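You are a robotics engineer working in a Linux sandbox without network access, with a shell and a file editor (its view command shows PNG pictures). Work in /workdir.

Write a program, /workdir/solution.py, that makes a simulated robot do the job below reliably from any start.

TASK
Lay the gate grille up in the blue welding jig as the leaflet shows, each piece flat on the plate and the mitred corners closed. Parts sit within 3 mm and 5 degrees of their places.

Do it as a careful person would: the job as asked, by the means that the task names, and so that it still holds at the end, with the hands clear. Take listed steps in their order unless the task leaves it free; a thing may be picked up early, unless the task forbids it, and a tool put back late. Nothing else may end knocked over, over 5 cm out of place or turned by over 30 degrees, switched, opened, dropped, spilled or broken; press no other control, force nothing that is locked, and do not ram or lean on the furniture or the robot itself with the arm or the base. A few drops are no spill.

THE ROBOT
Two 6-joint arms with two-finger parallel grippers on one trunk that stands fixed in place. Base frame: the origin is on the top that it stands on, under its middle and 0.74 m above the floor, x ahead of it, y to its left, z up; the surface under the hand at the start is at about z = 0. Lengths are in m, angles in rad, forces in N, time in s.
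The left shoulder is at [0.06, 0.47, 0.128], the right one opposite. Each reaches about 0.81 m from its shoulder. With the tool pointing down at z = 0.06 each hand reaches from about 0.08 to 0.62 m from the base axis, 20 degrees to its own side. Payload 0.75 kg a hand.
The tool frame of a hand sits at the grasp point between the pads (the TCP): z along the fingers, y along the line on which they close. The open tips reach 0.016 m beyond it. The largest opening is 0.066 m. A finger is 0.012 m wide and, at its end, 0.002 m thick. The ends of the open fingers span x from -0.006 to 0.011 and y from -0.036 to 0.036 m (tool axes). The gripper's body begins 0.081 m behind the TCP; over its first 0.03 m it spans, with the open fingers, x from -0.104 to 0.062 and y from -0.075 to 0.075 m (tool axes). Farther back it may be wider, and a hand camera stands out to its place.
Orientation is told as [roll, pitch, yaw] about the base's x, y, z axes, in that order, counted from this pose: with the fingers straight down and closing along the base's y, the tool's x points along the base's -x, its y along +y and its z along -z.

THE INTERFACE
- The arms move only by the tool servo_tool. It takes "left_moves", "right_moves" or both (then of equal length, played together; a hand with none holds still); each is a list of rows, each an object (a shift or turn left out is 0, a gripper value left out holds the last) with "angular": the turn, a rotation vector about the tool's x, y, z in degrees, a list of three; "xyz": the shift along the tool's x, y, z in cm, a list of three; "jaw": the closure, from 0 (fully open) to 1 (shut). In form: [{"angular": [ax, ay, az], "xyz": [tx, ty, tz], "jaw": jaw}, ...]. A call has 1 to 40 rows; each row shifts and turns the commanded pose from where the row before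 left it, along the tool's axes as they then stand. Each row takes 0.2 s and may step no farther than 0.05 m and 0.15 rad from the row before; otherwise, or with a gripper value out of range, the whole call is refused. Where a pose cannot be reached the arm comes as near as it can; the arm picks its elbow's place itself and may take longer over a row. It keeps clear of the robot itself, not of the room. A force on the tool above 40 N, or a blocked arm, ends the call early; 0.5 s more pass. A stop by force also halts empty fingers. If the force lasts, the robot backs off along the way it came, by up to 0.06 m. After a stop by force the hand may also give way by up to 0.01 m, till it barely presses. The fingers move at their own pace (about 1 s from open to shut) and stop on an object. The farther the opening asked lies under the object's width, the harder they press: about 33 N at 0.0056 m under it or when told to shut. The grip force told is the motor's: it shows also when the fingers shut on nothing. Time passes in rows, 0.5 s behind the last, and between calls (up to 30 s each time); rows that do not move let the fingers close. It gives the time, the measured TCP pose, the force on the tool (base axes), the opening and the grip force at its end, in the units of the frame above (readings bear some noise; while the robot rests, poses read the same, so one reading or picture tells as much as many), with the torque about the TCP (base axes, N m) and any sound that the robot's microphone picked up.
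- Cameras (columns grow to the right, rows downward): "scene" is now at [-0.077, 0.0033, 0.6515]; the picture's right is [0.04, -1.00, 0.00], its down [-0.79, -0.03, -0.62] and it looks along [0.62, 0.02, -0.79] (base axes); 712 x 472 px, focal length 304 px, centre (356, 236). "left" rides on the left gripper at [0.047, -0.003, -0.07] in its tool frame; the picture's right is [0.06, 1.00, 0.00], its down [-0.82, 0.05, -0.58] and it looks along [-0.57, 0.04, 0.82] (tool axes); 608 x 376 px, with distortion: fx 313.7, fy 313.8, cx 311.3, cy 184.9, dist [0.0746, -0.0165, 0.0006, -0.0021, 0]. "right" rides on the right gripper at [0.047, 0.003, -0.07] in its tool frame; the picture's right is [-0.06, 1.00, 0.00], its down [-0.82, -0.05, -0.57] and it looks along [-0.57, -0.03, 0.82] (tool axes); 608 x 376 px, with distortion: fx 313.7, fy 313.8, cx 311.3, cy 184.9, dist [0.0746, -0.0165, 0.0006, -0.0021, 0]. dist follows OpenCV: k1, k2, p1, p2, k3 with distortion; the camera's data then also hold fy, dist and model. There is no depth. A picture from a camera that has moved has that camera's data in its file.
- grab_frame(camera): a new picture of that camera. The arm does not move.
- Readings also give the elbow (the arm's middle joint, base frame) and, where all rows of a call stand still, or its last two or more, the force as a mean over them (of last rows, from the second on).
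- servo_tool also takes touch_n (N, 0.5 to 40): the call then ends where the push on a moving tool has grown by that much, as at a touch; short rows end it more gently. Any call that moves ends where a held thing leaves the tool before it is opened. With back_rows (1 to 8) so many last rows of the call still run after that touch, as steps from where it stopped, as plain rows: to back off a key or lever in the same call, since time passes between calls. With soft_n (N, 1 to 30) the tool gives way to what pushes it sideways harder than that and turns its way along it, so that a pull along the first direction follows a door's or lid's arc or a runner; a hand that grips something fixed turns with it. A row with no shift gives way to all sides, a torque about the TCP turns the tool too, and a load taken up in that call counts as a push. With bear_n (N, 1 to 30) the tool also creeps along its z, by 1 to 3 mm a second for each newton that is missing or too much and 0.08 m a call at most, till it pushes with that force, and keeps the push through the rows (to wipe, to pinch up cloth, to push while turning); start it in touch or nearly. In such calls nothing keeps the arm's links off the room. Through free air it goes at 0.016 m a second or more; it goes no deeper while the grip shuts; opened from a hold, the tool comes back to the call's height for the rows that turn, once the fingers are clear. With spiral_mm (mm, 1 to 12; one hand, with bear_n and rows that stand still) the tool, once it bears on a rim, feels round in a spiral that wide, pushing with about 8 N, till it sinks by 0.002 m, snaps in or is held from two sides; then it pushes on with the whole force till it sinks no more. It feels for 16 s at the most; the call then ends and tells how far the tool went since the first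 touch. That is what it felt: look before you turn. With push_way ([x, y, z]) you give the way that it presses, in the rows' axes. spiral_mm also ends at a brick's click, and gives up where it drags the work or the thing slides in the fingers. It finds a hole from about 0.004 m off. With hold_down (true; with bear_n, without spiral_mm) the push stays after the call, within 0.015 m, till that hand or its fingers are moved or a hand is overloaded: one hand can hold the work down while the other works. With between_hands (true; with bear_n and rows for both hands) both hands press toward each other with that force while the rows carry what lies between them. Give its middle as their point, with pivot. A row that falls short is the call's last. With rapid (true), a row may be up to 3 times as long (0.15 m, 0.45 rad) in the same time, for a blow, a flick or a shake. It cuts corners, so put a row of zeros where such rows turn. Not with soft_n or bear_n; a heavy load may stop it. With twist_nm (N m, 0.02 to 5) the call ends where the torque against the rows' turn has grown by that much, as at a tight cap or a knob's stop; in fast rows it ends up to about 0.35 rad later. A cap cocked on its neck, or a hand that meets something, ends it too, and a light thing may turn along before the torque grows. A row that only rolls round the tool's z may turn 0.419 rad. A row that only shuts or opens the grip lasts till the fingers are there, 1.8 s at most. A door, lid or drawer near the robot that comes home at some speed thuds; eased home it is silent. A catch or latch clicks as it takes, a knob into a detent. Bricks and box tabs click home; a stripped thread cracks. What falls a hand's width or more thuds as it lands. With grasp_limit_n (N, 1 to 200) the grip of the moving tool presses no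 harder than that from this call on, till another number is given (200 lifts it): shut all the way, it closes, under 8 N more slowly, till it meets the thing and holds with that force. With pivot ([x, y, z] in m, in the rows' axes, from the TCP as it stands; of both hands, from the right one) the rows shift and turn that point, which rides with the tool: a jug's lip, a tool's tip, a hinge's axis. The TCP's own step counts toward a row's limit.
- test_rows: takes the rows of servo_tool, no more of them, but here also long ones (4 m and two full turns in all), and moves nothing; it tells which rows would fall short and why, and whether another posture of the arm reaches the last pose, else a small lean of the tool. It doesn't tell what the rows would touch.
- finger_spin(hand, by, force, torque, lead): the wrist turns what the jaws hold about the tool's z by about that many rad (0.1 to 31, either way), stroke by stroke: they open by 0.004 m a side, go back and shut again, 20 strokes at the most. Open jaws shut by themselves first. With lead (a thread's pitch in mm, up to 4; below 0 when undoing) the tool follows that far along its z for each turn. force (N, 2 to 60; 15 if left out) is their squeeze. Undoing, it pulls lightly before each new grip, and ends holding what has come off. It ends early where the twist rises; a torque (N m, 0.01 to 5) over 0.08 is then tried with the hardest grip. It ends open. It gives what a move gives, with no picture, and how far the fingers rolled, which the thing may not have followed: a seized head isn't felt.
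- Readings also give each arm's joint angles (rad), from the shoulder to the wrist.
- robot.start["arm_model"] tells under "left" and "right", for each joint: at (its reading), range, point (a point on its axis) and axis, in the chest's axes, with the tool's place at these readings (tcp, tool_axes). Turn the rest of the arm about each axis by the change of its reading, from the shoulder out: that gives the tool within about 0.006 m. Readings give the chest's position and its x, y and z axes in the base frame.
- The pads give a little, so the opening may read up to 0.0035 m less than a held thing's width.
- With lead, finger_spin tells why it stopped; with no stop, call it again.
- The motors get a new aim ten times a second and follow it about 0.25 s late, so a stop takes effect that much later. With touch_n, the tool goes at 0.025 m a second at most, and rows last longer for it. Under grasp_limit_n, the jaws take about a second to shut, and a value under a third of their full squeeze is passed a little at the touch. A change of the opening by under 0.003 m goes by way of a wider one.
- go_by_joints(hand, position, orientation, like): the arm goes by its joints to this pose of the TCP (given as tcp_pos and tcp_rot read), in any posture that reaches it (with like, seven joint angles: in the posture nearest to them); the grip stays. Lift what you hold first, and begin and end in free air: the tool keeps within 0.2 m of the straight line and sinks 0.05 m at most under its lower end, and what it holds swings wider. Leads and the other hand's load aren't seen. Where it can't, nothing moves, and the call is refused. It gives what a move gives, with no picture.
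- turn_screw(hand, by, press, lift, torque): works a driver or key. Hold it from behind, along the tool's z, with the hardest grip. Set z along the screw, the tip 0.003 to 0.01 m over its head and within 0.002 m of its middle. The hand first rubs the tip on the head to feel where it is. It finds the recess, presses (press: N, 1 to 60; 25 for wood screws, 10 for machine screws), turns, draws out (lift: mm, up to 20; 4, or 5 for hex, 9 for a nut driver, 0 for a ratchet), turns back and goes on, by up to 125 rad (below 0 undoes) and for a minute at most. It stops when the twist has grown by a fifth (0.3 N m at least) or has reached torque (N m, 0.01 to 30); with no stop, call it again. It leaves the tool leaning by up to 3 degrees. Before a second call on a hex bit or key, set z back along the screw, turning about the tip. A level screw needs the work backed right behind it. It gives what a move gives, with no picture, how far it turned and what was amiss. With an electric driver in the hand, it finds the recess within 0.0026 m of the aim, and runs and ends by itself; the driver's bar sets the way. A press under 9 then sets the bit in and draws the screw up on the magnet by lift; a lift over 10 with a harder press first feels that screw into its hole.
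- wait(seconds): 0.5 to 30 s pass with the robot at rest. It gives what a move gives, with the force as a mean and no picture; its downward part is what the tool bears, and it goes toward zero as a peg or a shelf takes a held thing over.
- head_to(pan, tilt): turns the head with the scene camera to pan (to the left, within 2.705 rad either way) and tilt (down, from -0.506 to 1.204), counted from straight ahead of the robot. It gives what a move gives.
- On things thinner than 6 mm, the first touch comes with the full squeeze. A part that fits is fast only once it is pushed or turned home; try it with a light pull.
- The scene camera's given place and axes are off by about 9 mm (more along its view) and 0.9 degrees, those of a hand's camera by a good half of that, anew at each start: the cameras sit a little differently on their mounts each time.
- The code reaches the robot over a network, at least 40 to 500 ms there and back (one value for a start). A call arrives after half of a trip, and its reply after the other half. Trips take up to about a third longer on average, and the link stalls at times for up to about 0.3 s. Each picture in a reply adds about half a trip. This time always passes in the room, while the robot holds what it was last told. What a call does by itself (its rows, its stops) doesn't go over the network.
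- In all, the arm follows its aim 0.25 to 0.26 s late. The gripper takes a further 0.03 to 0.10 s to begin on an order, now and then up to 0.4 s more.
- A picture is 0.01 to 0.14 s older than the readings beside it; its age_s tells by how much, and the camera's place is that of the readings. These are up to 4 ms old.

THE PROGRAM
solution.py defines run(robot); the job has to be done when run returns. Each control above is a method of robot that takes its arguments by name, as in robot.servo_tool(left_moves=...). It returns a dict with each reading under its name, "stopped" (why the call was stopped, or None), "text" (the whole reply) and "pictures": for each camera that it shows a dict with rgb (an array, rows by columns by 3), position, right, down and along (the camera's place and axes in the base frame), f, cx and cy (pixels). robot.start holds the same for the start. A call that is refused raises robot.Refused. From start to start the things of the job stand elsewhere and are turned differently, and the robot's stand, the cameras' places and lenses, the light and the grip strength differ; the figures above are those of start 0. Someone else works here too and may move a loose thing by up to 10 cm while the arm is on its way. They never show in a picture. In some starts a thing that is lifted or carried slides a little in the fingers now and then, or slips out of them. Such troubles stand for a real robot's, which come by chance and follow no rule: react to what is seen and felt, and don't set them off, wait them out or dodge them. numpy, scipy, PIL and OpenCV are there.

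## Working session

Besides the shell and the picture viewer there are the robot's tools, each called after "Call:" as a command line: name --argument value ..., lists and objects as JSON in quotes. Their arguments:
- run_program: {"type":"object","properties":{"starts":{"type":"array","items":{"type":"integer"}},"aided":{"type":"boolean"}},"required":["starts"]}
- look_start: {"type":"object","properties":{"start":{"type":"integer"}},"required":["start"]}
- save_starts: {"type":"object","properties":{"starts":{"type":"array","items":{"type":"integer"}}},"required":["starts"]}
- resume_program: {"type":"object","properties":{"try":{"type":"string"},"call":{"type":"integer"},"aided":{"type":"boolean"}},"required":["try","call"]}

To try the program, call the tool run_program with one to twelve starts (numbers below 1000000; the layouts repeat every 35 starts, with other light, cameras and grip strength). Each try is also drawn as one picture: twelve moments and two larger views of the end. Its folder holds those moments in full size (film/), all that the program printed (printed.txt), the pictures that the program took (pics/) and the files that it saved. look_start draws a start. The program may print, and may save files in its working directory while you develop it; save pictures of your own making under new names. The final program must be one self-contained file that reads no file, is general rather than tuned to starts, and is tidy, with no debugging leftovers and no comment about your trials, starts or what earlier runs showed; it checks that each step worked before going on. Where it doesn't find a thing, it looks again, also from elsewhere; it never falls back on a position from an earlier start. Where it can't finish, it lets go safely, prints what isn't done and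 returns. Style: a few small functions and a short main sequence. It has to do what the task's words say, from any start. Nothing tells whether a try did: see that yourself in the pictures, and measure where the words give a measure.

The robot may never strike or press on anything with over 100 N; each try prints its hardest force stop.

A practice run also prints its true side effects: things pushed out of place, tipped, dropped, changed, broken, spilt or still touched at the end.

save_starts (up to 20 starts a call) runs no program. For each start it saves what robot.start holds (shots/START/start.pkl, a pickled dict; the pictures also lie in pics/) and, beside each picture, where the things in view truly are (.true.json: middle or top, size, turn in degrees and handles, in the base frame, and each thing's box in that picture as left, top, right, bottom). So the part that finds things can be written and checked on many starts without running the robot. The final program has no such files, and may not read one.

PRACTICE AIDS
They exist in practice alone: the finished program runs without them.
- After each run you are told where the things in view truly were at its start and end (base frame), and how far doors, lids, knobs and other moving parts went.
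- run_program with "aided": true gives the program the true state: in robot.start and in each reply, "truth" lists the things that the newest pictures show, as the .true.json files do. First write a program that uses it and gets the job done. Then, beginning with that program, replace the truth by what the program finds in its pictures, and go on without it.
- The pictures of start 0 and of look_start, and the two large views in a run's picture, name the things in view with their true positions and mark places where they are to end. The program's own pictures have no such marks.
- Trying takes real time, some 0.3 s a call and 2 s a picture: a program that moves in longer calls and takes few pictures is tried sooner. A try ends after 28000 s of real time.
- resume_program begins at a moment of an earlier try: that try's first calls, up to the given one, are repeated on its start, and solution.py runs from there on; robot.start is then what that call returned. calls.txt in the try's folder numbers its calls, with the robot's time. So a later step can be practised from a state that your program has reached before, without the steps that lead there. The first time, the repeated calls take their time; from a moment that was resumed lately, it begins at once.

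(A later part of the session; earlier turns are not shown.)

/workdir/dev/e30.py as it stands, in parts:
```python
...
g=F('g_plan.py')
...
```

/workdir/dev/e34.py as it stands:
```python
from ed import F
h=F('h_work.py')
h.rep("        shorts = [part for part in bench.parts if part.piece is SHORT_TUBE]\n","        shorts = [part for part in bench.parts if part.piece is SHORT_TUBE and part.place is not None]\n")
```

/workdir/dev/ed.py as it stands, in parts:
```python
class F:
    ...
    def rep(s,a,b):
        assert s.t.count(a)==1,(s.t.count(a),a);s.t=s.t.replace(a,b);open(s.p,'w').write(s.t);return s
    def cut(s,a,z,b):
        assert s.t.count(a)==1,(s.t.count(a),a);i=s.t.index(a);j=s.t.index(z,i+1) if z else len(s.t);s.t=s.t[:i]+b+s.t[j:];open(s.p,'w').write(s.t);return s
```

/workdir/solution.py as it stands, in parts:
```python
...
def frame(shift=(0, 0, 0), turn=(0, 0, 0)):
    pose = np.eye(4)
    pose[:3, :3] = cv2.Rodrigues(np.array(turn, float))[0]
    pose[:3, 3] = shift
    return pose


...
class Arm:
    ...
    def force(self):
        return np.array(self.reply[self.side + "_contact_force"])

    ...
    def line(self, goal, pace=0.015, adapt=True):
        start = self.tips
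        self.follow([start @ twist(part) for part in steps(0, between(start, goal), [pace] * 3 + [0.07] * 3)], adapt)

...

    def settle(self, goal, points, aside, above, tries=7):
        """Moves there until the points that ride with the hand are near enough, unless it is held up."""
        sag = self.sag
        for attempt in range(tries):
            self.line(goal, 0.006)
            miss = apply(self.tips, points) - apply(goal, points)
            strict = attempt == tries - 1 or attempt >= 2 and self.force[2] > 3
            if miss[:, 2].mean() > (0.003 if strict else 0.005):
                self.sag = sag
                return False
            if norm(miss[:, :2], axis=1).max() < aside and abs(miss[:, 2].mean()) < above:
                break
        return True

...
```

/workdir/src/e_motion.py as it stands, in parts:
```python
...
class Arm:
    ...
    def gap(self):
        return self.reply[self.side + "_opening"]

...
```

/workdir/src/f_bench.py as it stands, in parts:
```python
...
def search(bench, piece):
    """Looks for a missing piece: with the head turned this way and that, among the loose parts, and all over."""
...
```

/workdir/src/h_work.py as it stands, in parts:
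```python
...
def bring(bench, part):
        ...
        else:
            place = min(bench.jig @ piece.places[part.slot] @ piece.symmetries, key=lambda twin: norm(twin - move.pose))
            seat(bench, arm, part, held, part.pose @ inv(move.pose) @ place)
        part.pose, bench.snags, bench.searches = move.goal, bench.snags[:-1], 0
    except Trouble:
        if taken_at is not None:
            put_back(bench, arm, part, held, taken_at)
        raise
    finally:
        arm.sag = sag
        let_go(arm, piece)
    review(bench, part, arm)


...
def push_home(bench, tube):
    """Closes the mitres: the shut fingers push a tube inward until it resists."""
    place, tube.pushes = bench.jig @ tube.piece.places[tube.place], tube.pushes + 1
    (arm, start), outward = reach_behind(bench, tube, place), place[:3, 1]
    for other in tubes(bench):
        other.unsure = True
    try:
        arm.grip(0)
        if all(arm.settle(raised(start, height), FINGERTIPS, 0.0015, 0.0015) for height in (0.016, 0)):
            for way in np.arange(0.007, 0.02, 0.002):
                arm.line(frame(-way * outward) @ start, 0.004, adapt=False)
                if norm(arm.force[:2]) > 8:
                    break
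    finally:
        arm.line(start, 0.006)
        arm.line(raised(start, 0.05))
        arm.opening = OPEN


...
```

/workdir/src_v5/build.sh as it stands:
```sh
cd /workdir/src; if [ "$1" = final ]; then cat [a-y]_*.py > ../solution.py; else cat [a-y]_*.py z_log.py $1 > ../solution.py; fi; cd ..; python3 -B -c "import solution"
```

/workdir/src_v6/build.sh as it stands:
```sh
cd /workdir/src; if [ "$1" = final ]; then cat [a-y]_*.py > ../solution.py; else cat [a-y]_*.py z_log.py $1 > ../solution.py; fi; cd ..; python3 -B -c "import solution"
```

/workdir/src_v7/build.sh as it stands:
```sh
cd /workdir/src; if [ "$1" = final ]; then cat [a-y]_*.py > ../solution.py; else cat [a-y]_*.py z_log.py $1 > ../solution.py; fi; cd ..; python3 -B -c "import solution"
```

Call:
run_program --starts '[521,556,591,517,499,522,342,346,366,452,504,505]' --aided true

```text
start 521: the program ran to its end; ended at 1808 s after 876 calls; force stops 0; side effects: none; picture: runs/029_start521/film.png
truly, at the start (base frame, m): 
truly, at the end (base frame, m):

start 556: the program ran to its end; ended at 1848 s after 826 calls; force stops 0; side effects: none; picture: runs/029_start556/film.png
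truly, at the start (base frame, m): 
truly, at the end (base frame, m): blue welding jig middle [0.283, -0.005, 0.012], turned 176.0 degrees; grille ring middle [0.21, -0.028, 0.022], turned 7.0 degrees; grille ring middle [0.356, 0.018, 0.022], turned 15.0 degrees; grille ring middle [0.214, 0.028, 0.022], turned -77.0 degrees; grille ring middle [0.353, -0.036, 0.022], turned -1.0 degrees; grille diamond middle [0.285, 0.022, 0.022], turned 41.0 degrees; grille diamond middle [0.281, -0.032, 0.022], turned 41.0 degrees; grille bar middle [0.248, -0.002, 0.02], turned -94.0 degrees; grille bar middle [0.319, -0.007, 0.02], turned -94.0 degrees; long mitred tube middle [0.286, 0.061, 0.022], turned 176.0 degrees; long mitred tube middle [0.279, -0.069, 0.022], turned -3.0 degrees; short mitred tube middle [0.174, 0.002, 0.022], turned -94.0 degrees; short mitred tube middle [0.392, -0.011, 0.022], turned 87.0 degrees

start 591: the program ran to its end; ended at 1531 s after 787 calls; force stops 0; side effects: none; picture: runs/029_start591/film.png
truly, at the start (base frame, m): 
truly, at the end (base frame, m):

start 517: the program ran to its end; ended at 1804 s after 1062 calls; force stops 0; side effects: none; picture: runs/029_start517/film.png
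truly, at the start (base frame, m): blue welding jig middle [0.248, 0.022, 0.012], turned 175.0 degrees; grille ring middle [0.449, -0.254, 0.01], turned 0.0 degrees; grille ring middle [0.281, -0.359, 0.025], turned 109.0 degrees; grille ring middle [0.131, -0.197, 0.01], turned 33.0 degrees; grille ring middle [0.364, -0.303, 0.025], turned 81.0 degrees; grille diamond middle [0.207, -0.383, 0.019], turned -151.0 degrees; grille diamond middle [0.427, -0.362, 0.01], turned -4.0 degrees; grille bar middle [0.37, -0.165, 0.023], turned -90.0 degrees; grille bar middle [0.129, -0.321, 0.016], turned -160.0 degrees; long mitred tube middle [0.189, 0.405, 0.025], turned -88.0 degrees; long mitred tube middle [0.258, 0.355, 0.025], turned -90.0 degrees; short mitred tube middle [0.37, 0.409, 0.025], turned -33.0 degrees; short mitred tube middle [0.127, 0.252, 0.01], turned 88.0 degrees; leaflet middle [0.503, 0.04, 0.133], turned -90.0 degrees; tube board middle [0.285, 0.355, 0.008], turned -90.0 degrees; ring board middle [0.285, -0.235, 0.008], turned -90.0 degrees
truly, at the end (base frame, m): blue welding jig middle [0.248, 0.022, 0.012], turned 175.0 degrees; grille ring middle [0.317, -0.011, 0.022], turned 72.0 degrees; grille ring middle [0.175, 0.0, 0.022], turned 148.0 degrees; grille ring middle [0.18, 0.055, 0.022], turned 30.0 degrees; grille ring middle [0.321, 0.044, 0.022], turned 125.0 degrees; grille diamond middle [0.246, -0.005, 0.022], turned -140.0 degrees; grille diamond middle [0.25, 0.049, 0.022], turned 40.0 degrees; grille bar middle [0.283, 0.02, 0.02], turned -95.0 degrees; grille bar middle [0.212, 0.026, 0.02], turned -95.0 degrees; long mitred tube middle [0.253, 0.088, 0.022], turned 175.0 degrees; long mitred tube middle [0.242, -0.043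, 0.022], turned -5.0 degrees; short mitred tube middle [0.14, 0.032, 0.022], turned -95.0 degrees; short mitred tube middle [0.356, 0.013, 0.022], turned 86.0 degrees
Trying again: left arm: stopped in row 8 (left hand): the held thing left the tool.

start 499: the program ran to its end; ended at 2199 s after 924 calls; force stops 0; side effects: none; picture: runs/029_start499/film.png
truly, at the start (base frame, m): blue welding jig middle [0.273, 0.001, 0.012], turned -5.0 degrees; grille ring middle [0.174, -0.222, 0.01], turned -165.0 degrees; grille ring middle [0.283, -0.47, 0.01], turned 44.0 degrees; grille ring middle [0.259, -0.252, 0.025], turned -110.0 degrees; grille ring middle [0.338, -0.371, 0.025], turned -112.0 degrees; grille diamond middle [0.202, -0.341, 0.01], turned 11.0 degrees; grille diamond middle [0.414, -0.438, 0.018], turned -127.0 degrees; grille bar middle [0.51, -0.399, 0.008], turned 6.0 degrees; grille bar middle [0.423, -0.322, 0.023], turned -93.0 degrees; long mitred tube middle [0.162, 0.274, 0.01], turned -67.0 degrees; long mitred tube middle [0.308, 0.305, 0.025], turned -90.0 degrees; short mitred tube middle [0.362, 0.305, 0.025], turned -90.0 degrees; short mitred tube middle [0.459, 0.306, 0.01], turned -86.0 degrees; ring board middle [0.335, -0.285, 0.008], turned -90.0 degrees; leaflet middle [0.55, 0.01, 0.133], turned -90.0 degrees; tube board middle [0.335, 0.305, 0.008], turned -90.0 degrees
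truly, at the end (base frame, m): blue welding jig middle [0.273, 0.001, 0.012], turned -5.0 degrees; grille ring middle [0.204, 0.034, 0.022], turned -154.0 degrees; grille ring middle [0.341, -0.032, 0.022], turned 90.0 degrees; grille ring middle [0.199, -0.02, 0.022], turned -88.0 degrees; grille ring middle [0.346, 0.022, 0.022], turned 139.0 degrees; grille diamond middle [0.27, -0.026, 0.022], turned 40.0 degrees; grille diamond middle [0.275, 0.028, 0.022], turned -50.0 degrees; grille bar middle [0.237, 0.004, 0.02], turned 85.0 degrees; grille bar middle [0.309, -0.002, 0.02], turned -95.0 degrees; long mitred tube middle [0.266, -0.064, 0.022], turned -5.0 degrees; long mitred tube middle [0.278, 0.066, 0.022], turned 175.0 degrees; short mitred tube middle [0.164, 0.01, 0.022], turned -95.0 degrees; short mitred tube middle [0.38, -0.009, 0.022], turned 85.0 degrees
Trying again: left arm: stopped in row 25 (left hand): the held thing left the tool.

start 522: the program ran to its end; ended at 1900 s after 1190 calls; force stops 0; side effects: none; picture: runs/029_start522/film.png
truly, at the start (base frame, m): blue welding jig middle [0.286, -0.034, 0.012], turned 1.0 degrees; grille ring middle [0.323, -0.394, 0.025], turned -165.0 degrees; grille ring middle [0.204, -0.348, 0.018], turned -121.0 degrees; grille ring middle [0.35, -0.2, 0.025], turned -90.0 degrees; grille ring middle [0.277, -0.208, 0.025], turned 177.0 degrees; grille diamond middle [0.228, -0.425, 0.017], turned 51.0 degrees; grille diamond middle [0.403, -0.405, 0.025], turned -21.0 degrees; grille bar middle [0.349, -0.307, 0.023], turned 29.0 degrees; grille bar middle [0.514, -0.344, 0.008], turned 52.0 degrees; long mitred tube middle [0.241, 0.316, 0.025], turned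 -90.0 degrees; long mitred tube middle [0.307, 0.23, 0.025], turned -87.0 degrees; short mitred tube middle [0.175, 0.335, 0.01], turned -86.0 degrees; short mitred tube middle [0.461, 0.372, 0.02], turned 148.0 degrees; ring board middle [0.335, -0.285, 0.008], turned -90.0 degrees; leaflet middle [0.55, 0.01, 0.133], turned -90.0 degrees; tube board middle [0.322, 0.316, 0.008], turned -90.0 degrees
truly, at the end (base frame, m): blue welding jig middle [0.286, -0.034, 0.012], turned 1.0 degrees; grille ring middle [0.356, -0.005, 0.022], turned -121.0 degrees; grille ring middle [0.215, -0.007, 0.022], turned -124.0 degrees; grille ring middle [0.358, -0.06, 0.022], turned -74.0 degrees; grille ring middle [0.215, -0.063, 0.022], turned -168.0 degrees; grille diamond middle [0.286, -0.007, 0.022], turned 136.0 degrees; grille diamond middle [0.287, -0.061, 0.022], turned 46.0 degrees; grille bar middle [0.25, -0.035, 0.02], turned 90.0 degrees; grille bar middle [0.322, -0.033, 0.02], turned -89.0 degrees; long mitred tube middle [0.286, 0.032, 0.022], turned -179.0 degrees; long mitred tube middle [0.288, -0.1, 0.022], turned 1.0 degrees; short mitred tube middle [0.178, -0.036, 0.022], turned -89.0 degrees; short mitred tube middle [0.395, -0.032, 0.022], turned 91.0 degrees
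Trying again: the fingers did not close on the bar.
Trying again: the fingers did not close on the bar.

start 342: the program ran to its end; ended at 2478 s after 1224 calls; force stops 0; side effects: none; picture: runs/029_start342/film.png
truly, at the start (base frame, m): blue welding jig middle [0.248, 0.022, 0.012], turned 175.0 degrees; grille ring middle [0.449, -0.254, 0.01], turned 0.0 degrees; grille ring middle [0.281, -0.359, 0.025], turned 109.0 degrees; grille ring middle [0.131, -0.197, 0.01], turned 33.0 degrees; grille ring middle [0.364, -0.303, 0.025], turned 81.0 degrees; grille diamond middle [0.206, -0.383, 0.019], turned -151.0 degrees; grille diamond middle [0.427, -0.362, 0.01], turned -4.0 degrees; grille bar middle [0.37, -0.165, 0.023], turned -90.0 degrees; grille bar middle [0.129, -0.321, 0.016], turned -160.0 degrees; long mitred tube middle [0.189, 0.405, 0.025], turned -88.0 degrees; long mitred tube middle [0.258, 0.355, 0.025], turned -90.0 degrees; short mitred tube middle [0.37, 0.409, 0.025], turned -33.0 degrees; short mitred tube middle [0.127, 0.252, 0.01], turned 88.0 degrees; leaflet middle [0.503, 0.04, 0.133], turned -90.0 degrees; ring board middle [0.285, -0.235, 0.008], turned -90.0 degrees; tube board middle [0.285, 0.355, 0.008], turned -90.0 degrees
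truly, at the end (base frame, m): blue welding jig middle [0.248, 0.022, 0.012], turned 175.0 degrees; grille ring middle [0.18, 0.055, 0.022], turned 87.0 degrees; grille ring middle [0.317, -0.011, 0.022], turned 133.0 degrees; grille ring middle [0.175, 0.0, 0.022], turned 28.0 degrees; grille ring middle [0.322, 0.044, 0.022], turned 124.0 degrees; grille diamond middle [0.25, 0.049, 0.022], turned -140.0 degrees; grille diamond middle [0.246, -0.005, 0.022], turned 40.0 degrees; grille bar middle [0.284, 0.019, 0.02], turned -95.0 degrees; grille bar middle [0.213, 0.024, 0.02], turned -95.0 degrees; long mitred tube middle [0.242, -0.043, 0.022], turned -5.0 degrees; long mitred tube middle [0.254, 0.088, 0.022], turned 175.0 degrees; short mitred tube middle [0.14, 0.032, 0.022], turned -95.0 degrees; short mitred tube middle [0.356, 0.014, 0.022], turned 84.0 degrees
Trying again: right arm: stopped in row 10 (right hand): the held thing left the tool.

start 346: the program ran to its end; ended at 2178 s after 995 calls; force stops 0; side effects: none; picture: runs/029_start346/film.png
truly, at the start (base frame, m): 
truly, at the end (base frame, m): blue welding jig middle [0.283, -0.005, 0.012], turned 176.0 degrees; grille ring middle [0.21, -0.028, 0.022], turned 4.0 degrees; grille ring middle [0.355, 0.018, 0.022], turned 23.0 degrees; grille ring middle [0.214, 0.028, 0.022], turned -73.0 degrees; grille ring middle [0.352, -0.037, 0.022], turned -4.0 degrees; grille diamond middle [0.285, 0.022, 0.022], turned 41.0 degrees; grille diamond middle [0.281, -0.032, 0.022], turned 41.0 degrees; grille bar middle [0.248, -0.003, 0.02], turned -94.0 degrees; grille bar middle [0.318, -0.008, 0.02], turned -94.0 degrees; long mitred tube middle [0.285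, 0.061, 0.022], turned 176.0 degrees; long mitred tube middle [0.278, -0.071, 0.022], turned -4.0 degrees; short mitred tube middle [0.174, 0.002, 0.022], turned -93.0 degrees; short mitred tube middle [0.39, -0.012, 0.022], turned 86.0 degrees

start 366: the program ran to its end; ended at 2274 s after 970 calls; force stops 0; side effects: none; picture: runs/029_start366/film.png
truly, at the start (base frame, m): blue welding jig middle [0.335, -0.04, 0.012], turned -90.0 degrees; grille ring middle [0.194, -0.326, 0.01], turned -89.0 degrees; grille ring middle [0.339, -0.35, 0.025], turned -148.0 degrees; grille ring middle [0.293, -0.244, 0.025], turned -77.0 degrees; grille ring middle [0.501, -0.341, 0.01], turned -82.0 degrees; grille diamond middle [0.374, -0.501, 0.01], turned -132.0 degrees; grille diamond middle [0.502, -0.449, 0.01], turned 139.0 degrees; grille bar middle [0.42, -0.265, 0.023], turned -90.0 degrees; grille bar middle [0.294, -0.427, 0.023], turned -21.0 degrees; long mitred tube middle [0.166, 0.16, 0.02], turned -179.0 degrees; long mitred tube middle [0.308, 0.255, 0.025], turned -90.0 degrees; short mitred tube middle [0.197, 0.261, 0.021], turned 166.0 degrees; short mitred tube middle [0.361, 0.234, 0.025], turned -83.0 degrees; ring board middle [0.335, -0.335, 0.008], turned -90.0 degrees; leaflet middle [0.55, -0.04, 0.133], turned -90.0 degrees; tube board middle [0.335, 0.255, 0.008], turned -90.0 degrees
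truly, at the end (base frame, m): blue welding jig middle [0.335, -0.04, 0.012], turned -90.0 degrees; grille ring middle [0.308, -0.111, 0.022], turned -73.0 degrees; grille ring middle [0.363, 0.031, 0.022], turned -136.0 degrees; grille ring middle [0.307, 0.031, 0.022], turned -144.0 degrees; grille ring middle [0.363, -0.111, 0.022], turned -32.0 degrees; grille diamond middle [0.308, -0.04, 0.022], turned -45.0 degrees; grille diamond middle [0.362, -0.041, 0.022], turned 135.0 degrees; grille bar middle [0.336, -0.076, 0.02], turned -180.0 degrees; grille bar middle [0.336, -0.004, 0.02], turned 0.0 degrees; long mitred tube middle [0.269, -0.04, 0.022], turned -90.0 degrees; long mitred tube middle [0.401, -0.04, 0.022], turned 90.0 degrees; short mitred tube middle [0.336, -0.148, 0.022], turned 0.0 degrees; short mitred tube middle [0.336, 0.068, 0.022], turned -180.0 degrees
Trying again: the fingers did not close on the bar.

start 452: the program ran to its end; ended at 1548 s after 856 calls; force stops 0; side effects: none; picture: runs/029_start452/film.png
truly, at the start (base frame, m): blue welding jig middle [0.286, -0.034, 0.012], turned 1.0 degrees; grille ring middle [0.323, -0.394, 0.025], turned -165.0 degrees; grille ring middle [0.204, -0.348, 0.018], turned -121.0 degrees; grille ring middle [0.35, -0.2, 0.025], turned -90.0 degrees; grille ring middle [0.277, -0.208, 0.025], turned 177.0 degrees; grille diamond middle [0.228, -0.425, 0.017], turned 51.0 degrees; grille diamond middle [0.403, -0.405, 0.025], turned -21.0 degrees; grille bar middle [0.349, -0.307, 0.023], turned 29.0 degrees; grille bar middle [0.514, -0.344, 0.008], turned 52.0 degrees; long mitred tube middle [0.241, 0.316, 0.025], turned -90.0 degrees; long mitred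 tube middle [0.307, 0.23, 0.025], turned -87.0 degrees; short mitred tube middle [0.175, 0.335, 0.01], turned -86.0 degrees; short mitred tube middle [0.461, 0.372, 0.02], turned 148.0 degrees; ring board middle [0.335, -0.285, 0.008], turned -90.0 degrees; leaflet middle [0.55, 0.01, 0.133], turned -90.0 degrees; tube board middle [0.322, 0.316, 0.008], turned -90.0 degrees
truly, at the end (base frame, m): blue welding jig middle [0.286, -0.034, 0.012], turned 1.0 degrees; grille ring middle [0.356, -0.005, 0.022], turned -118.0 degrees; grille ring middle [0.215, -0.008, 0.022], turned -122.0 degrees; grille ring middle [0.358, -0.06, 0.022], turned -73.0 degrees; grille ring middle [0.216, -0.063, 0.022], turned -172.0 degrees; grille diamond middle [0.287, -0.061, 0.022], turned 46.0 degrees; grille diamond middle [0.286, -0.007, 0.022], turned 46.0 degrees; grille bar middle [0.322, -0.033, 0.02], turned 91.0 degrees; grille bar middle [0.25, -0.034, 0.02], turned -90.0 degrees; long mitred tube middle [0.285, 0.032, 0.022], turned -179.0 degrees; long mitred tube middle [0.288, -0.1, 0.022], turned 1.0 degrees; short mitred tube middle [0.178, -0.036, 0.022], turned -89.0 degrees; short mitred tube middle [0.394, -0.032, 0.022], turned 91.0 degrees

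start 504: the program ran to its end; ended at 1834 s after 963 calls; force stops 0; side effects: none; picture: runs/029_start504/film.png
truly, at the start (base frame, m): blue welding jig middle [0.285, 0.11, 0.012], turned -90.0 degrees; grille ring middle [0.284, -0.324, 0.021], turned 31.0 degrees; grille ring middle [0.434, -0.245, 0.01], turned 116.0 degrees; grille ring middle [0.263, -0.23, 0.025], turned 13.0 degrees; grille ring middle [0.464, -0.156, 0.01], turned 21.0 degrees; grille diamond middle [0.169, -0.2, 0.022], turned 43.0 degrees; grille diamond middle [0.142, -0.088, 0.01], turned -28.0 degrees; grille bar middle [0.37, -0.115, 0.023], turned -90.0 degrees; grille bar middle [0.415, -0.338, 0.008], turned 173.0 degrees; long mitred tube middle [0.204, 0.405, 0.025], turned -90.0 degrees; long mitred tube middle [0.258, 0.405, 0.025], turned -90.0 degrees; short mitred tube middle [0.312, 0.405, 0.025], turned -90.0 degrees; short mitred tube middle [0.413, 0.455, 0.021], turned 133.0 degrees; tube board middle [0.285, 0.405, 0.008], turned -90.0 degrees; leaflet middle [0.5, 0.11, 0.133], turned -90.0 degrees
truly, at the end (base frame, m): blue welding jig middle [0.285, 0.11, 0.012], turned -90.0 degrees; grille ring middle [0.312, 0.181, 0.022], turned 172.0 degrees; grille ring middle [0.257, 0.039, 0.022], turned 134.0 degrees; grille ring middle [0.257, 0.181, 0.022], turned 77.0 degrees; grille ring middle [0.313, 0.039, 0.022], turned -84.0 degrees; grille diamond middle [0.258, 0.109, 0.022], turned 135.0 degrees; grille diamond middle [0.312, 0.109, 0.022], turned 45.0 degrees; grille bar middle [0.285, 0.074, 0.02], turned -180.0 degrees; grille bar middle [0.283, 0.145, 0.02], turned 0.0 degrees; long mitred tube middle [0.351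, 0.11, 0.022], turned 90.0 degrees; long mitred tube middle [0.219, 0.11, 0.022], turned -90.0 degrees; short mitred tube middle [0.284, 0.218, 0.022], turned 180.0 degrees; short mitred tube middle [0.285, 0.002, 0.022], turned 0.0 degrees; tube board middle [0.285, 0.405, 0.008], turned -90.0 degrees

start 505: the program ran to its end; ended at 2728 s after 1278 calls; force stops 0; side effects: none; picture: runs/029_start505/film.png
truly, at the start (base frame, m): blue welding jig middle [0.335, 0.21, 0.012], turned -90.0 degrees; grille ring middle [0.178, -0.015, 0.01], turned -95.0 degrees; grille ring middle [0.297, -0.033, 0.025], turned 16.0 degrees; grille ring middle [0.481, -0.102, 0.01], turned -40.0 degrees; grille ring middle [0.168, 0.076, 0.01], turned 45.0 degrees; grille diamond middle [0.18, -0.18, 0.01], turned 2.0 degrees; grille diamond middle [0.391, -0.159, 0.025], turned 98.0 degrees; grille bar middle [0.38, -0.254, 0.008], turned -162.0 degrees; grille bar middle [0.245, -0.238, 0.008], turned -6.0 degrees; long mitred tube middle [0.18, 0.546, 0.01], turned -85.0 degrees; long mitred tube middle [0.318, 0.576, 0.025], turned 90.0 degrees; short mitred tube middle [0.358, 0.512, 0.025], turned -89.0 degrees; short mitred tube middle [0.469, 0.533, 0.019], turned 57.0 degrees; tube board middle [0.331, 0.511, 0.008], turned -89.0 degrees; leaflet middle [0.55, 0.21, 0.133], turned -90.0 degrees; ring board middle [0.333, -0.074, 0.008], turned -91.0 degrees
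truly, at the end (base frame, m): blue welding jig middle [0.335, 0.21, 0.012], turned -90.0 degrees; grille ring middle [0.308, 0.281, 0.022], turned -67.0 degrees; grille ring middle [0.363, 0.281, 0.022], turned 44.0 degrees; grille ring middle [0.307, 0.139, 0.022], turned -13.0 degrees; grille ring middle [0.362, 0.139, 0.022], turned 70.0 degrees; grille diamond middle [0.362, 0.21, 0.022], turned 45.0 degrees; grille diamond middle [0.308, 0.21, 0.022], turned 136.0 degrees; grille bar middle [0.335, 0.174, 0.02], turned -1.0 degrees; grille bar middle [0.335, 0.245, 0.02], turned 180.0 degrees; long mitred tube middle [0.401, 0.21, 0.022], turned 90.0 degrees; long mitred tube middle [0.269, 0.21, 0.022], turned -90.0 degrees; short mitred tube middle [0.336, 0.318, 0.022], turned -180.0 degrees; short mitred tube middle [0.334, 0.101, 0.022], turned 0.0 degrees; tube board middle [0.331, 0.511, 0.008], turned -89.0 degrees
```

```bash
cd /workdir; cat > dev/pu.py <<'E'
import sys,glob,re
for r in sorted(glob.glob('/workdir/runs/%s_*'%sys.argv[1])):
    print('==',r[-8:]); S={}; last=''; began=False
    def state(tag):
        f=lambda k:S.get(k,(0,0,0))
        print('  %-34s'%tag,' '.join('%s(%4.1f %4.1f)'%(k,f(k)[0],abs(f(k)[1])-65) for k in ('L0','L1')),' '.join('%s(%4.1f %4.1f g%.1f)'%(k,abs(f(k)[0])-109,f(k)[1],f(k)[2]) for k in ('S0','S1')))
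    for l in open(r+'/notes.txt'):
        m=re.search(r'review (long|short) tube place (\w+).*jig \[\s*(\S+)\s+(\S+)',l)
        if m:
            x,y=float(m[3]),float(m[4]); g=re.search(r'gap(\S+)',l)
            if abs(x)<130 and abs(y)<80: S[m[1][0].upper()+str(int((y if m[1]=='long' else x)<0))]=(x,y,float(g[1]) if g else 0)
        if 'PUSH' in l: state(last); last='push'+l.split()[-1]; n=0; began=True
        m=re.search(r'pushing \[\s*\S+\s+(\S+)\s*\] got \[\s*(\S+)\s+(\S+).*F \[\s*(\S+)\s+(\S+)',l)
        if m and float(m[1])<20: last=last[:5]+' to%s x%.0f y%.0f F%.0f,%.0f'%(m[1],*map(float,m.groups()[1:]))
        if began and 'PLAN' in l: state(last); last='reseat'
        if began and ('TROUBLE' in l or 'BLOCKED' in l): print(l.strip()[:120])
    state(last)
E
python3 dev/pu.py 029
```

```text
== start342
                                     L0(-0.3  0.5) L1(-1.3  1.1) S0(-0.6 -0.7 g1.5) S1( 0.0 -1.1 g0.5)
  push1 to13. x-0 y17 F6,7           L0( 0.2  1.2) L1(-1.3  1.1) S0(-0.5 -0.9 g1.4) S1(-0.6 -1.5 g0.5)
  push0 to5. x0 y14 F-3,3            L0(-0.0  0.8) L1(-1.3  1.1) S0(-0.6 -1.3 g1.4) S1(-0.6 -1.5 g0.5)
  reseat                             L0(-0.1  0.8) L1(-1.5  1.0) S0(-1.2  0.0 g0.8) S1(-0.5 -1.6 g0.5)
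== start346
                                     L0(-0.0  1.5) L1( 0.1  1.1) S0( 1.0 -0.5 g1.1) S1(-0.9 -0.1 g1.4)
  push0 to5. x1 y15 F-2,3            L0(-0.2  1.7) L1(-0.3  1.0) S0( 0.6 -0.4 g0.9) S1(-1.1 -0.0 g1.5)
  push1 to7. x2 y14 F-8,7            L0( 0.1  1.6) L1(-0.1  1.1) S0( 0.7 -0.5 g0.9) S1(-1.1  0.3 g1.5)
  push0 to5. x0 y15 F-3,3            L0( 0.1  1.6) L1(-0.5  1.1) S0( 0.6 -0.6 g1.0) S1(-1.2  0.3 g1.4)
  push1 to9. x3 y14 F-7,6            L0( 0.2  1.6) L1(-0.3  1.0) S0( 0.7 -0.6 g1.0) S1(-1.2  0.2 g1.4)
== start366
                                     L0(-1.2  0.8) L1(-0.2  0.9) S0(-0.3 -0.9 g1.4) S1(-0.4 -1.5 g1.5)
  push0 to13. x1 y19 F-4,8           L0(-1.7  1.4) L1( 1.1  0.9) S0(-1.2 -1.1 g1.1) S1(-0.3 -0.9 g0.7)
  push1 to15. x1 y18 F5,8            L0(-1.6  1.2) L1( 1.0  0.9) S0(-0.8 -1.1 g1.4) S1( 0.1 -0.7 g0.9)
  push1 to13. x-1 y19 F3,8           L0(-1.5  1.2) L1( 1.4  0.9) S0(-0.9 -1.1 g1.2) S1(-0.6 -1.2 g1.4)
  push0 to13. x0 y19 F-6,10          L0(-1.5  1.4) L1( 0.2  0.8) S0(-1.2 -1.0 g1.3) S1(-0.3 -1.3 g1.4)
== start452
                                     L0(-0.3  0.7) L1( 1.9  0.8) S0( 1.3  0.3 g1.5) S1( 0.4  0.0 g1.1)
  push0 to7. x2 y13 F-7,7            L0( 0.3  0.6) L1( 0.2  1.0) S0(-1.1  0.7 g1.0) S1( 0.4  0.0 g1.1)
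  push1 to5. x2 y14 F0,4             L0( 0.8  1.2) L1( 0.0  2.0) S0(-1.1  0.5 g1.1) S1(-1.1  0.5 g0.9)
== start499
                                     L0( 0.5  0.6) L1( 2.1  1.3) S0( 0.8  0.6 g0.8) S1(-1.1 -0.2 g1.5)
  push0 to5. x0 y15 F-2,3            L0( 0.3  0.7) L1( 2.4  1.4) S0( 0.5  0.5 g0.5) S1(-1.0 -0.4 g1.2)
  reseat                             L0( 0.3  0.7) L1( 1.0  0.5) S0( 0.8 -0.9 g1.2) S1( 0.3 -1.7 g0.9)
  push1 to5. x2 y13 F-5,5            L0( 0.2  1.0) L1( 1.2  0.7) S0( 0.9 -0.9 g1.2) S1(-1.0 -0.5 g0.5)
== start504
                                     L0( 0.5  0.9) L1(-0.1 -0.1) S0( 0.5  1.1 g0.5) S1(-0.9 -0.1 g0.7)
  push0 to9. x1 y14 F-3,8            L0(-0.2  0.9) L1( 0.8  0.7) S0(-1.2 -0.1 g0.5) S1(-0.4  0.2 g0.7)
  push1 to15. x-0 y19 F4,8           L0( 0.2  0.9) L1( 0.9  0.9) S0(-1.0 -0.1 g0.4) S1(-0.7  0.1 g0.8)
== start505
                                     L0( 2.1  1.5) L1( 0.9  0.9) S0( 0.0 -0.4 g0.9) S1(-0.9 -0.4 g0.9)
  push0 to7. x1 y14 F-6,7            L0( 0.6  1.5) L1( 0.8  0.9) S0(-1.2 -0.8 g0.4) S1(-1.0 -0.2 g0.1)
  push1 to13. x2 y16 F-5,8           L0( 0.8  1.5) L1( 0.6  0.9) S0(-1.1 -0.7 g0.4) S1(-0.7 -0.3 g0.4)
== start517
                                     L0(-0.1  0.7) L1(-0.3  1.0) S0(-0.6 -0.1 g0.8) S1( 0.5  0.4 g1.1)
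  push1 to7. x-0 y13 F6,7            L0( 0.1  0.7) L1(-0.5  1.0) S0(-0.6 -0.4 g0.8) S1(-1.1  0.9 g0.4)
  push0 to5. x0 y14 F-5,2            L0(-0.3  1.0) L1(-0.7  0.9) S0(-1.0 -0.5 g0.7) S1(-0.9  0.7 g0.6)
== start521
                                     L0( 0.5  1.2) L1(-0.9  1.1) S0( 1.1 -1.1 g0.6) S1(-0.4 -0.8 g1.6)
  push0 to5. x2 y14 F1,2             L0( 0.3  1.1) L1(-1.7  1.2) S0( 0.3 -1.4 g0.7) S1(-0.3 -0.7 g1.6)
  push1 to7. x2 y14 F-6,8            L0( 0.2  1.2) L1(-1.8  1.1) S0( 0.3 -1.4 g0.6) S1(-1.3  0.9 g1.4)
  push0 to5. x1 y14 F-4,4            L0( 0.4  1.3) L1(-2.0  1.1) S0( 0.2 -1.5 g0.6) S1(-1.3  1.0 g1.4)
  push1 to9. x2 y14 F-6,6            L0( 0.3  1.2) L1(-2.0  1.0) S0( 0.2 -1.6 g0.5) S1(-1.3  1.1 g1.2)
== start522
                                     L0( 0.8  1.2) L1( 0.5  1.0) S0(-0.2 -1.2 g1.4) S1( 0.5  0.6 g1.5)
  push1 to5. x0 y14 F-6,4            L0( 1.0  1.4) L1( 0.5  1.1) S0(-0.3 -0.8 g0.9) S1(-0.7  1.1 g1.2)
  push0 to13. x-0 y14 F-6,6          L0( 1.0  1.4) L1( 0.5  1.1) S0(-0.4 -0.5 g0.9) S1(-0.7  1.1 g1.2)
== start556
                                     L0(-0.9  1.9) L1(-1.6  0.9) S0( 0.0 -0.9 g0.6) S1(-0.4 -1.5 g1.4)
  push0 to5. x1 y13 F3,2             L0(-1.1  1.9) L1(-1.9  1.0) S0(-0.3 -1.1 g0.6) S1(-0.3 -1.7 g1.2)
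  push1 to11. x2 y14 F-6,6           L0(-1.2  1.6) L1(-1.8  1.0) S0(-0.5 -0.7 g1.0) S1(-1.2 -1.8 g0.5)
  reseat                             L0(-0.5  0.0) L1(-1.8  1.0) S0( 0.4 -1.3 g0.6) S1(-0.5 -0.4 g0.9)
== start591
                                     L0( 0.1  1.0) L1(-0.1  1.1) S0( 1.2 -0.4 g2.2) S1( 0.5 -0.9 g1.5)
  push0 to5. x-0 y13 F-4,3           L0(-1.8  1.8) L1(-0.3  1.2) S0(-0.6 -0.0 g0.8) S1( 0.8 -1.7 g1.2)
  push1 to7. x2 y14 F-6,7            L0(-0.8  1.1) L1( 0.3  1.3) S0(-0.6  0.3 g0.5) S1(-1.1 -1.3 g1.1)
```

```bash
cd /workdir/dev; python3 - <<'E'
from ed import F
F('h_work.py').cut('            for way in np.arange(0.007, 0.02, 0.002):','    finally:\n        arm.line(start, 0.006)','''            arm.nudge([frame(-way * outward) @ start for way in np.arange(0.005, 0.022, 0.002)])
''')
import glob
f=[f for f in glob.glob('../src/[a-y]_*.py') if 'def settle' in open(f).read()][0].split('/')[-1]
F(f).rep('''    def settle(self''','''    def nudge(self, path):
        """Goes along a level path until it is held back by some newtons more than in the first, free step."""
        forces = []
        for tips in path:
            self.line(tips, 0.004, adapt=False)
            forces.append(norm(self.force[:2]))
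            if forces[-1] > max(forces[0] + 4, 8):
                return

    def settle(self''')
E
cd ..; sh src/build.sh final; diff dev/solution_v8.py solution.py; awk 'length>120' solution.py; md5sum solution.py
```

```text
679,680c679,680
<     def bearing_force(self):
<         return self.reply[self.side + "_contact_force"][2]
---
>     def force(self):
>         return np.array(self.reply[self.side + "_contact_force"])
749c749,758
<         return self.tips[2, 3] - goal[2, 3] < 0.005 and self.bearing_force < most
---
>         return self.tips[2, 3] - goal[2, 3] < 0.005 and self.force[2] < most
> 
>     def nudge(self, path):
>         """Goes along a level path until it is held back by some newtons more than in the first, free step."""
>         forces = []
>         for tips in path:
>             self.line(tips, 0.004, adapt=False)
>             forces.append(norm(self.force[:2]))
>             if forces[-1] > max(forces[0] + 4, 8):
>                 return
757c766
<             strict = attempt == tries - 1 or attempt >= 2 and self.bearing_force > 3
---
>             strict = attempt == tries - 1 or attempt >= 2 and self.force[2] > 3
827c836
<         self.gap, self.tries, self.unsure = 0.0, 0, False
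---
>         self.gap, self.tries, self.pushes, self.unsure = 0.0, 0, 0, False
837c846
<         self.last_seen, self.snags, self.pushes, self.searches = None, [], 0, 0
---
>         self.last_seen, self.snags, self.searches = None, [], 0
1434,1435c1443,1444
<     if part.place is None and not arm.settle(stage(bench, goal, -0.5 * (piece is SHORT_TUBE), 0.7) @ inv(held),
<                                              apply(held, piece.ends), 0.0007 + 0.001 * piece.length, 0.0012):
---
>     if not arm.settle(stage(bench, goal, -0.5 * (piece is SHORT_TUBE), 0.7) @ inv(held),
>                       apply(held, piece.ends), 0.0007 + 0.001 * piece.length, 0.0012):
1437c1446
<     if piece is SHORT_TUBE and sum(other.place is not None for other in tubes(bench) if other is not part) == 3:
---
>     if piece is SHORT_TUBE and sum(tube.place is not None for tube in tubes(bench)) == 3:
1485d1493
<     bench.pushes += part.place is not None
1512a1521,1548
> def reach_behind(bench, tube, place):
>     """Brings a hand above the spot just outside a tube's place; gives the arm and its pose down at that spot."""
>     choices = []
>     for arm, pitch, quarters in itertools.product(bench.arms, (0, 0.25, -0.25, 0.5, -0.5), range(4)):
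>         spot = frame((0, 0.024, 0.001), (0, pitch, 0)) @ level(yaw=quarters * np.pi / 2) @ DOWN
>         choices.append((arm.strain(place @ spot) + 8 * pitch ** 2, arm, spot))
>     for _, arm, spot in sorted(choices, key=lambda choice: choice[0]):
>         if hold_cost(bench, arm, tube, place, spot, False) < np.inf and bench.travel(arm, raised(place @ spot, 0.05)):
>             return arm, place @ spot
>     raise Trouble(f"there is no way to push the {tube.piece.name}")
> 
> 
> def push_home(bench, tube):
>     """Closes the mitres: the shut fingers push a tube inward until it resists."""
>     place, tube.pushes = bench.jig @ tube.piece.places[tube.place], tube.pushes + 1
>     (arm, start), outward = reach_behind(bench, tube, place), place[:3, 1]
>     for other in tubes(bench):
>         other.unsure = True
>     try:
>         arm.grip(0)
>         if all(arm.settle(raised(start, height), FINGERTIPS, 0.0015, 0.0015) for height in (0.016, 0)):
>             arm.nudge([frame(-way * outward) @ start for way in np.arange(0.005, 0.022, 0.002)])
>     finally:
>         arm.line(start, 0.006)
>         arm.line(raised(start, 0.05))
>         arm.opening = OPEN
> 
> 
1515c1551
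< MOST_STEPS, MOST_SECONDS, MOST_TRIES, MOST_PUSHES = 200, 9000, 14, 4
---
> MOST_STEPS, MOST_SECONDS, MOST_TRIES, MOST_PUSHES = 200, 9000, 14, 2
1531c1567
<     While a mitre of the full frame gapes, it is the short tube that lies farthest out.
---
>     While a mitre of the full frame gapes, the short tubes take turns, the one farther out first.
1535,1536c1571,1572
<         outermost = max(shorts, key=lambda tube: apart(tube.pose, bench.jig))
<         return outermost if widest_gap(bench) > 0.0012 and bench.pushes < MOST_PUSHES else None
---
>         tube = min(shorts, key=lambda part: (part.pushes, -apart(part.pose, bench.jig)))
>         return tube if widest_gap(bench) > 0.0012 and tube.pushes < MOST_PUSHES else None
1547c1583,1585
<     if part and (part.unsure or part is not bench.last_seen):
---
>     if part is None:
>         return False
>     if part.unsure or part is not bench.last_seen:
1549c1587
<     elif part:
---
>     elif part.place is None:
1551c1589,1591
<     return part is not None
---
>     else:
>         push_home(bench, part)
>     return True
677bd4679e4e029ce74c4c451c4f1ced  solution.py
```

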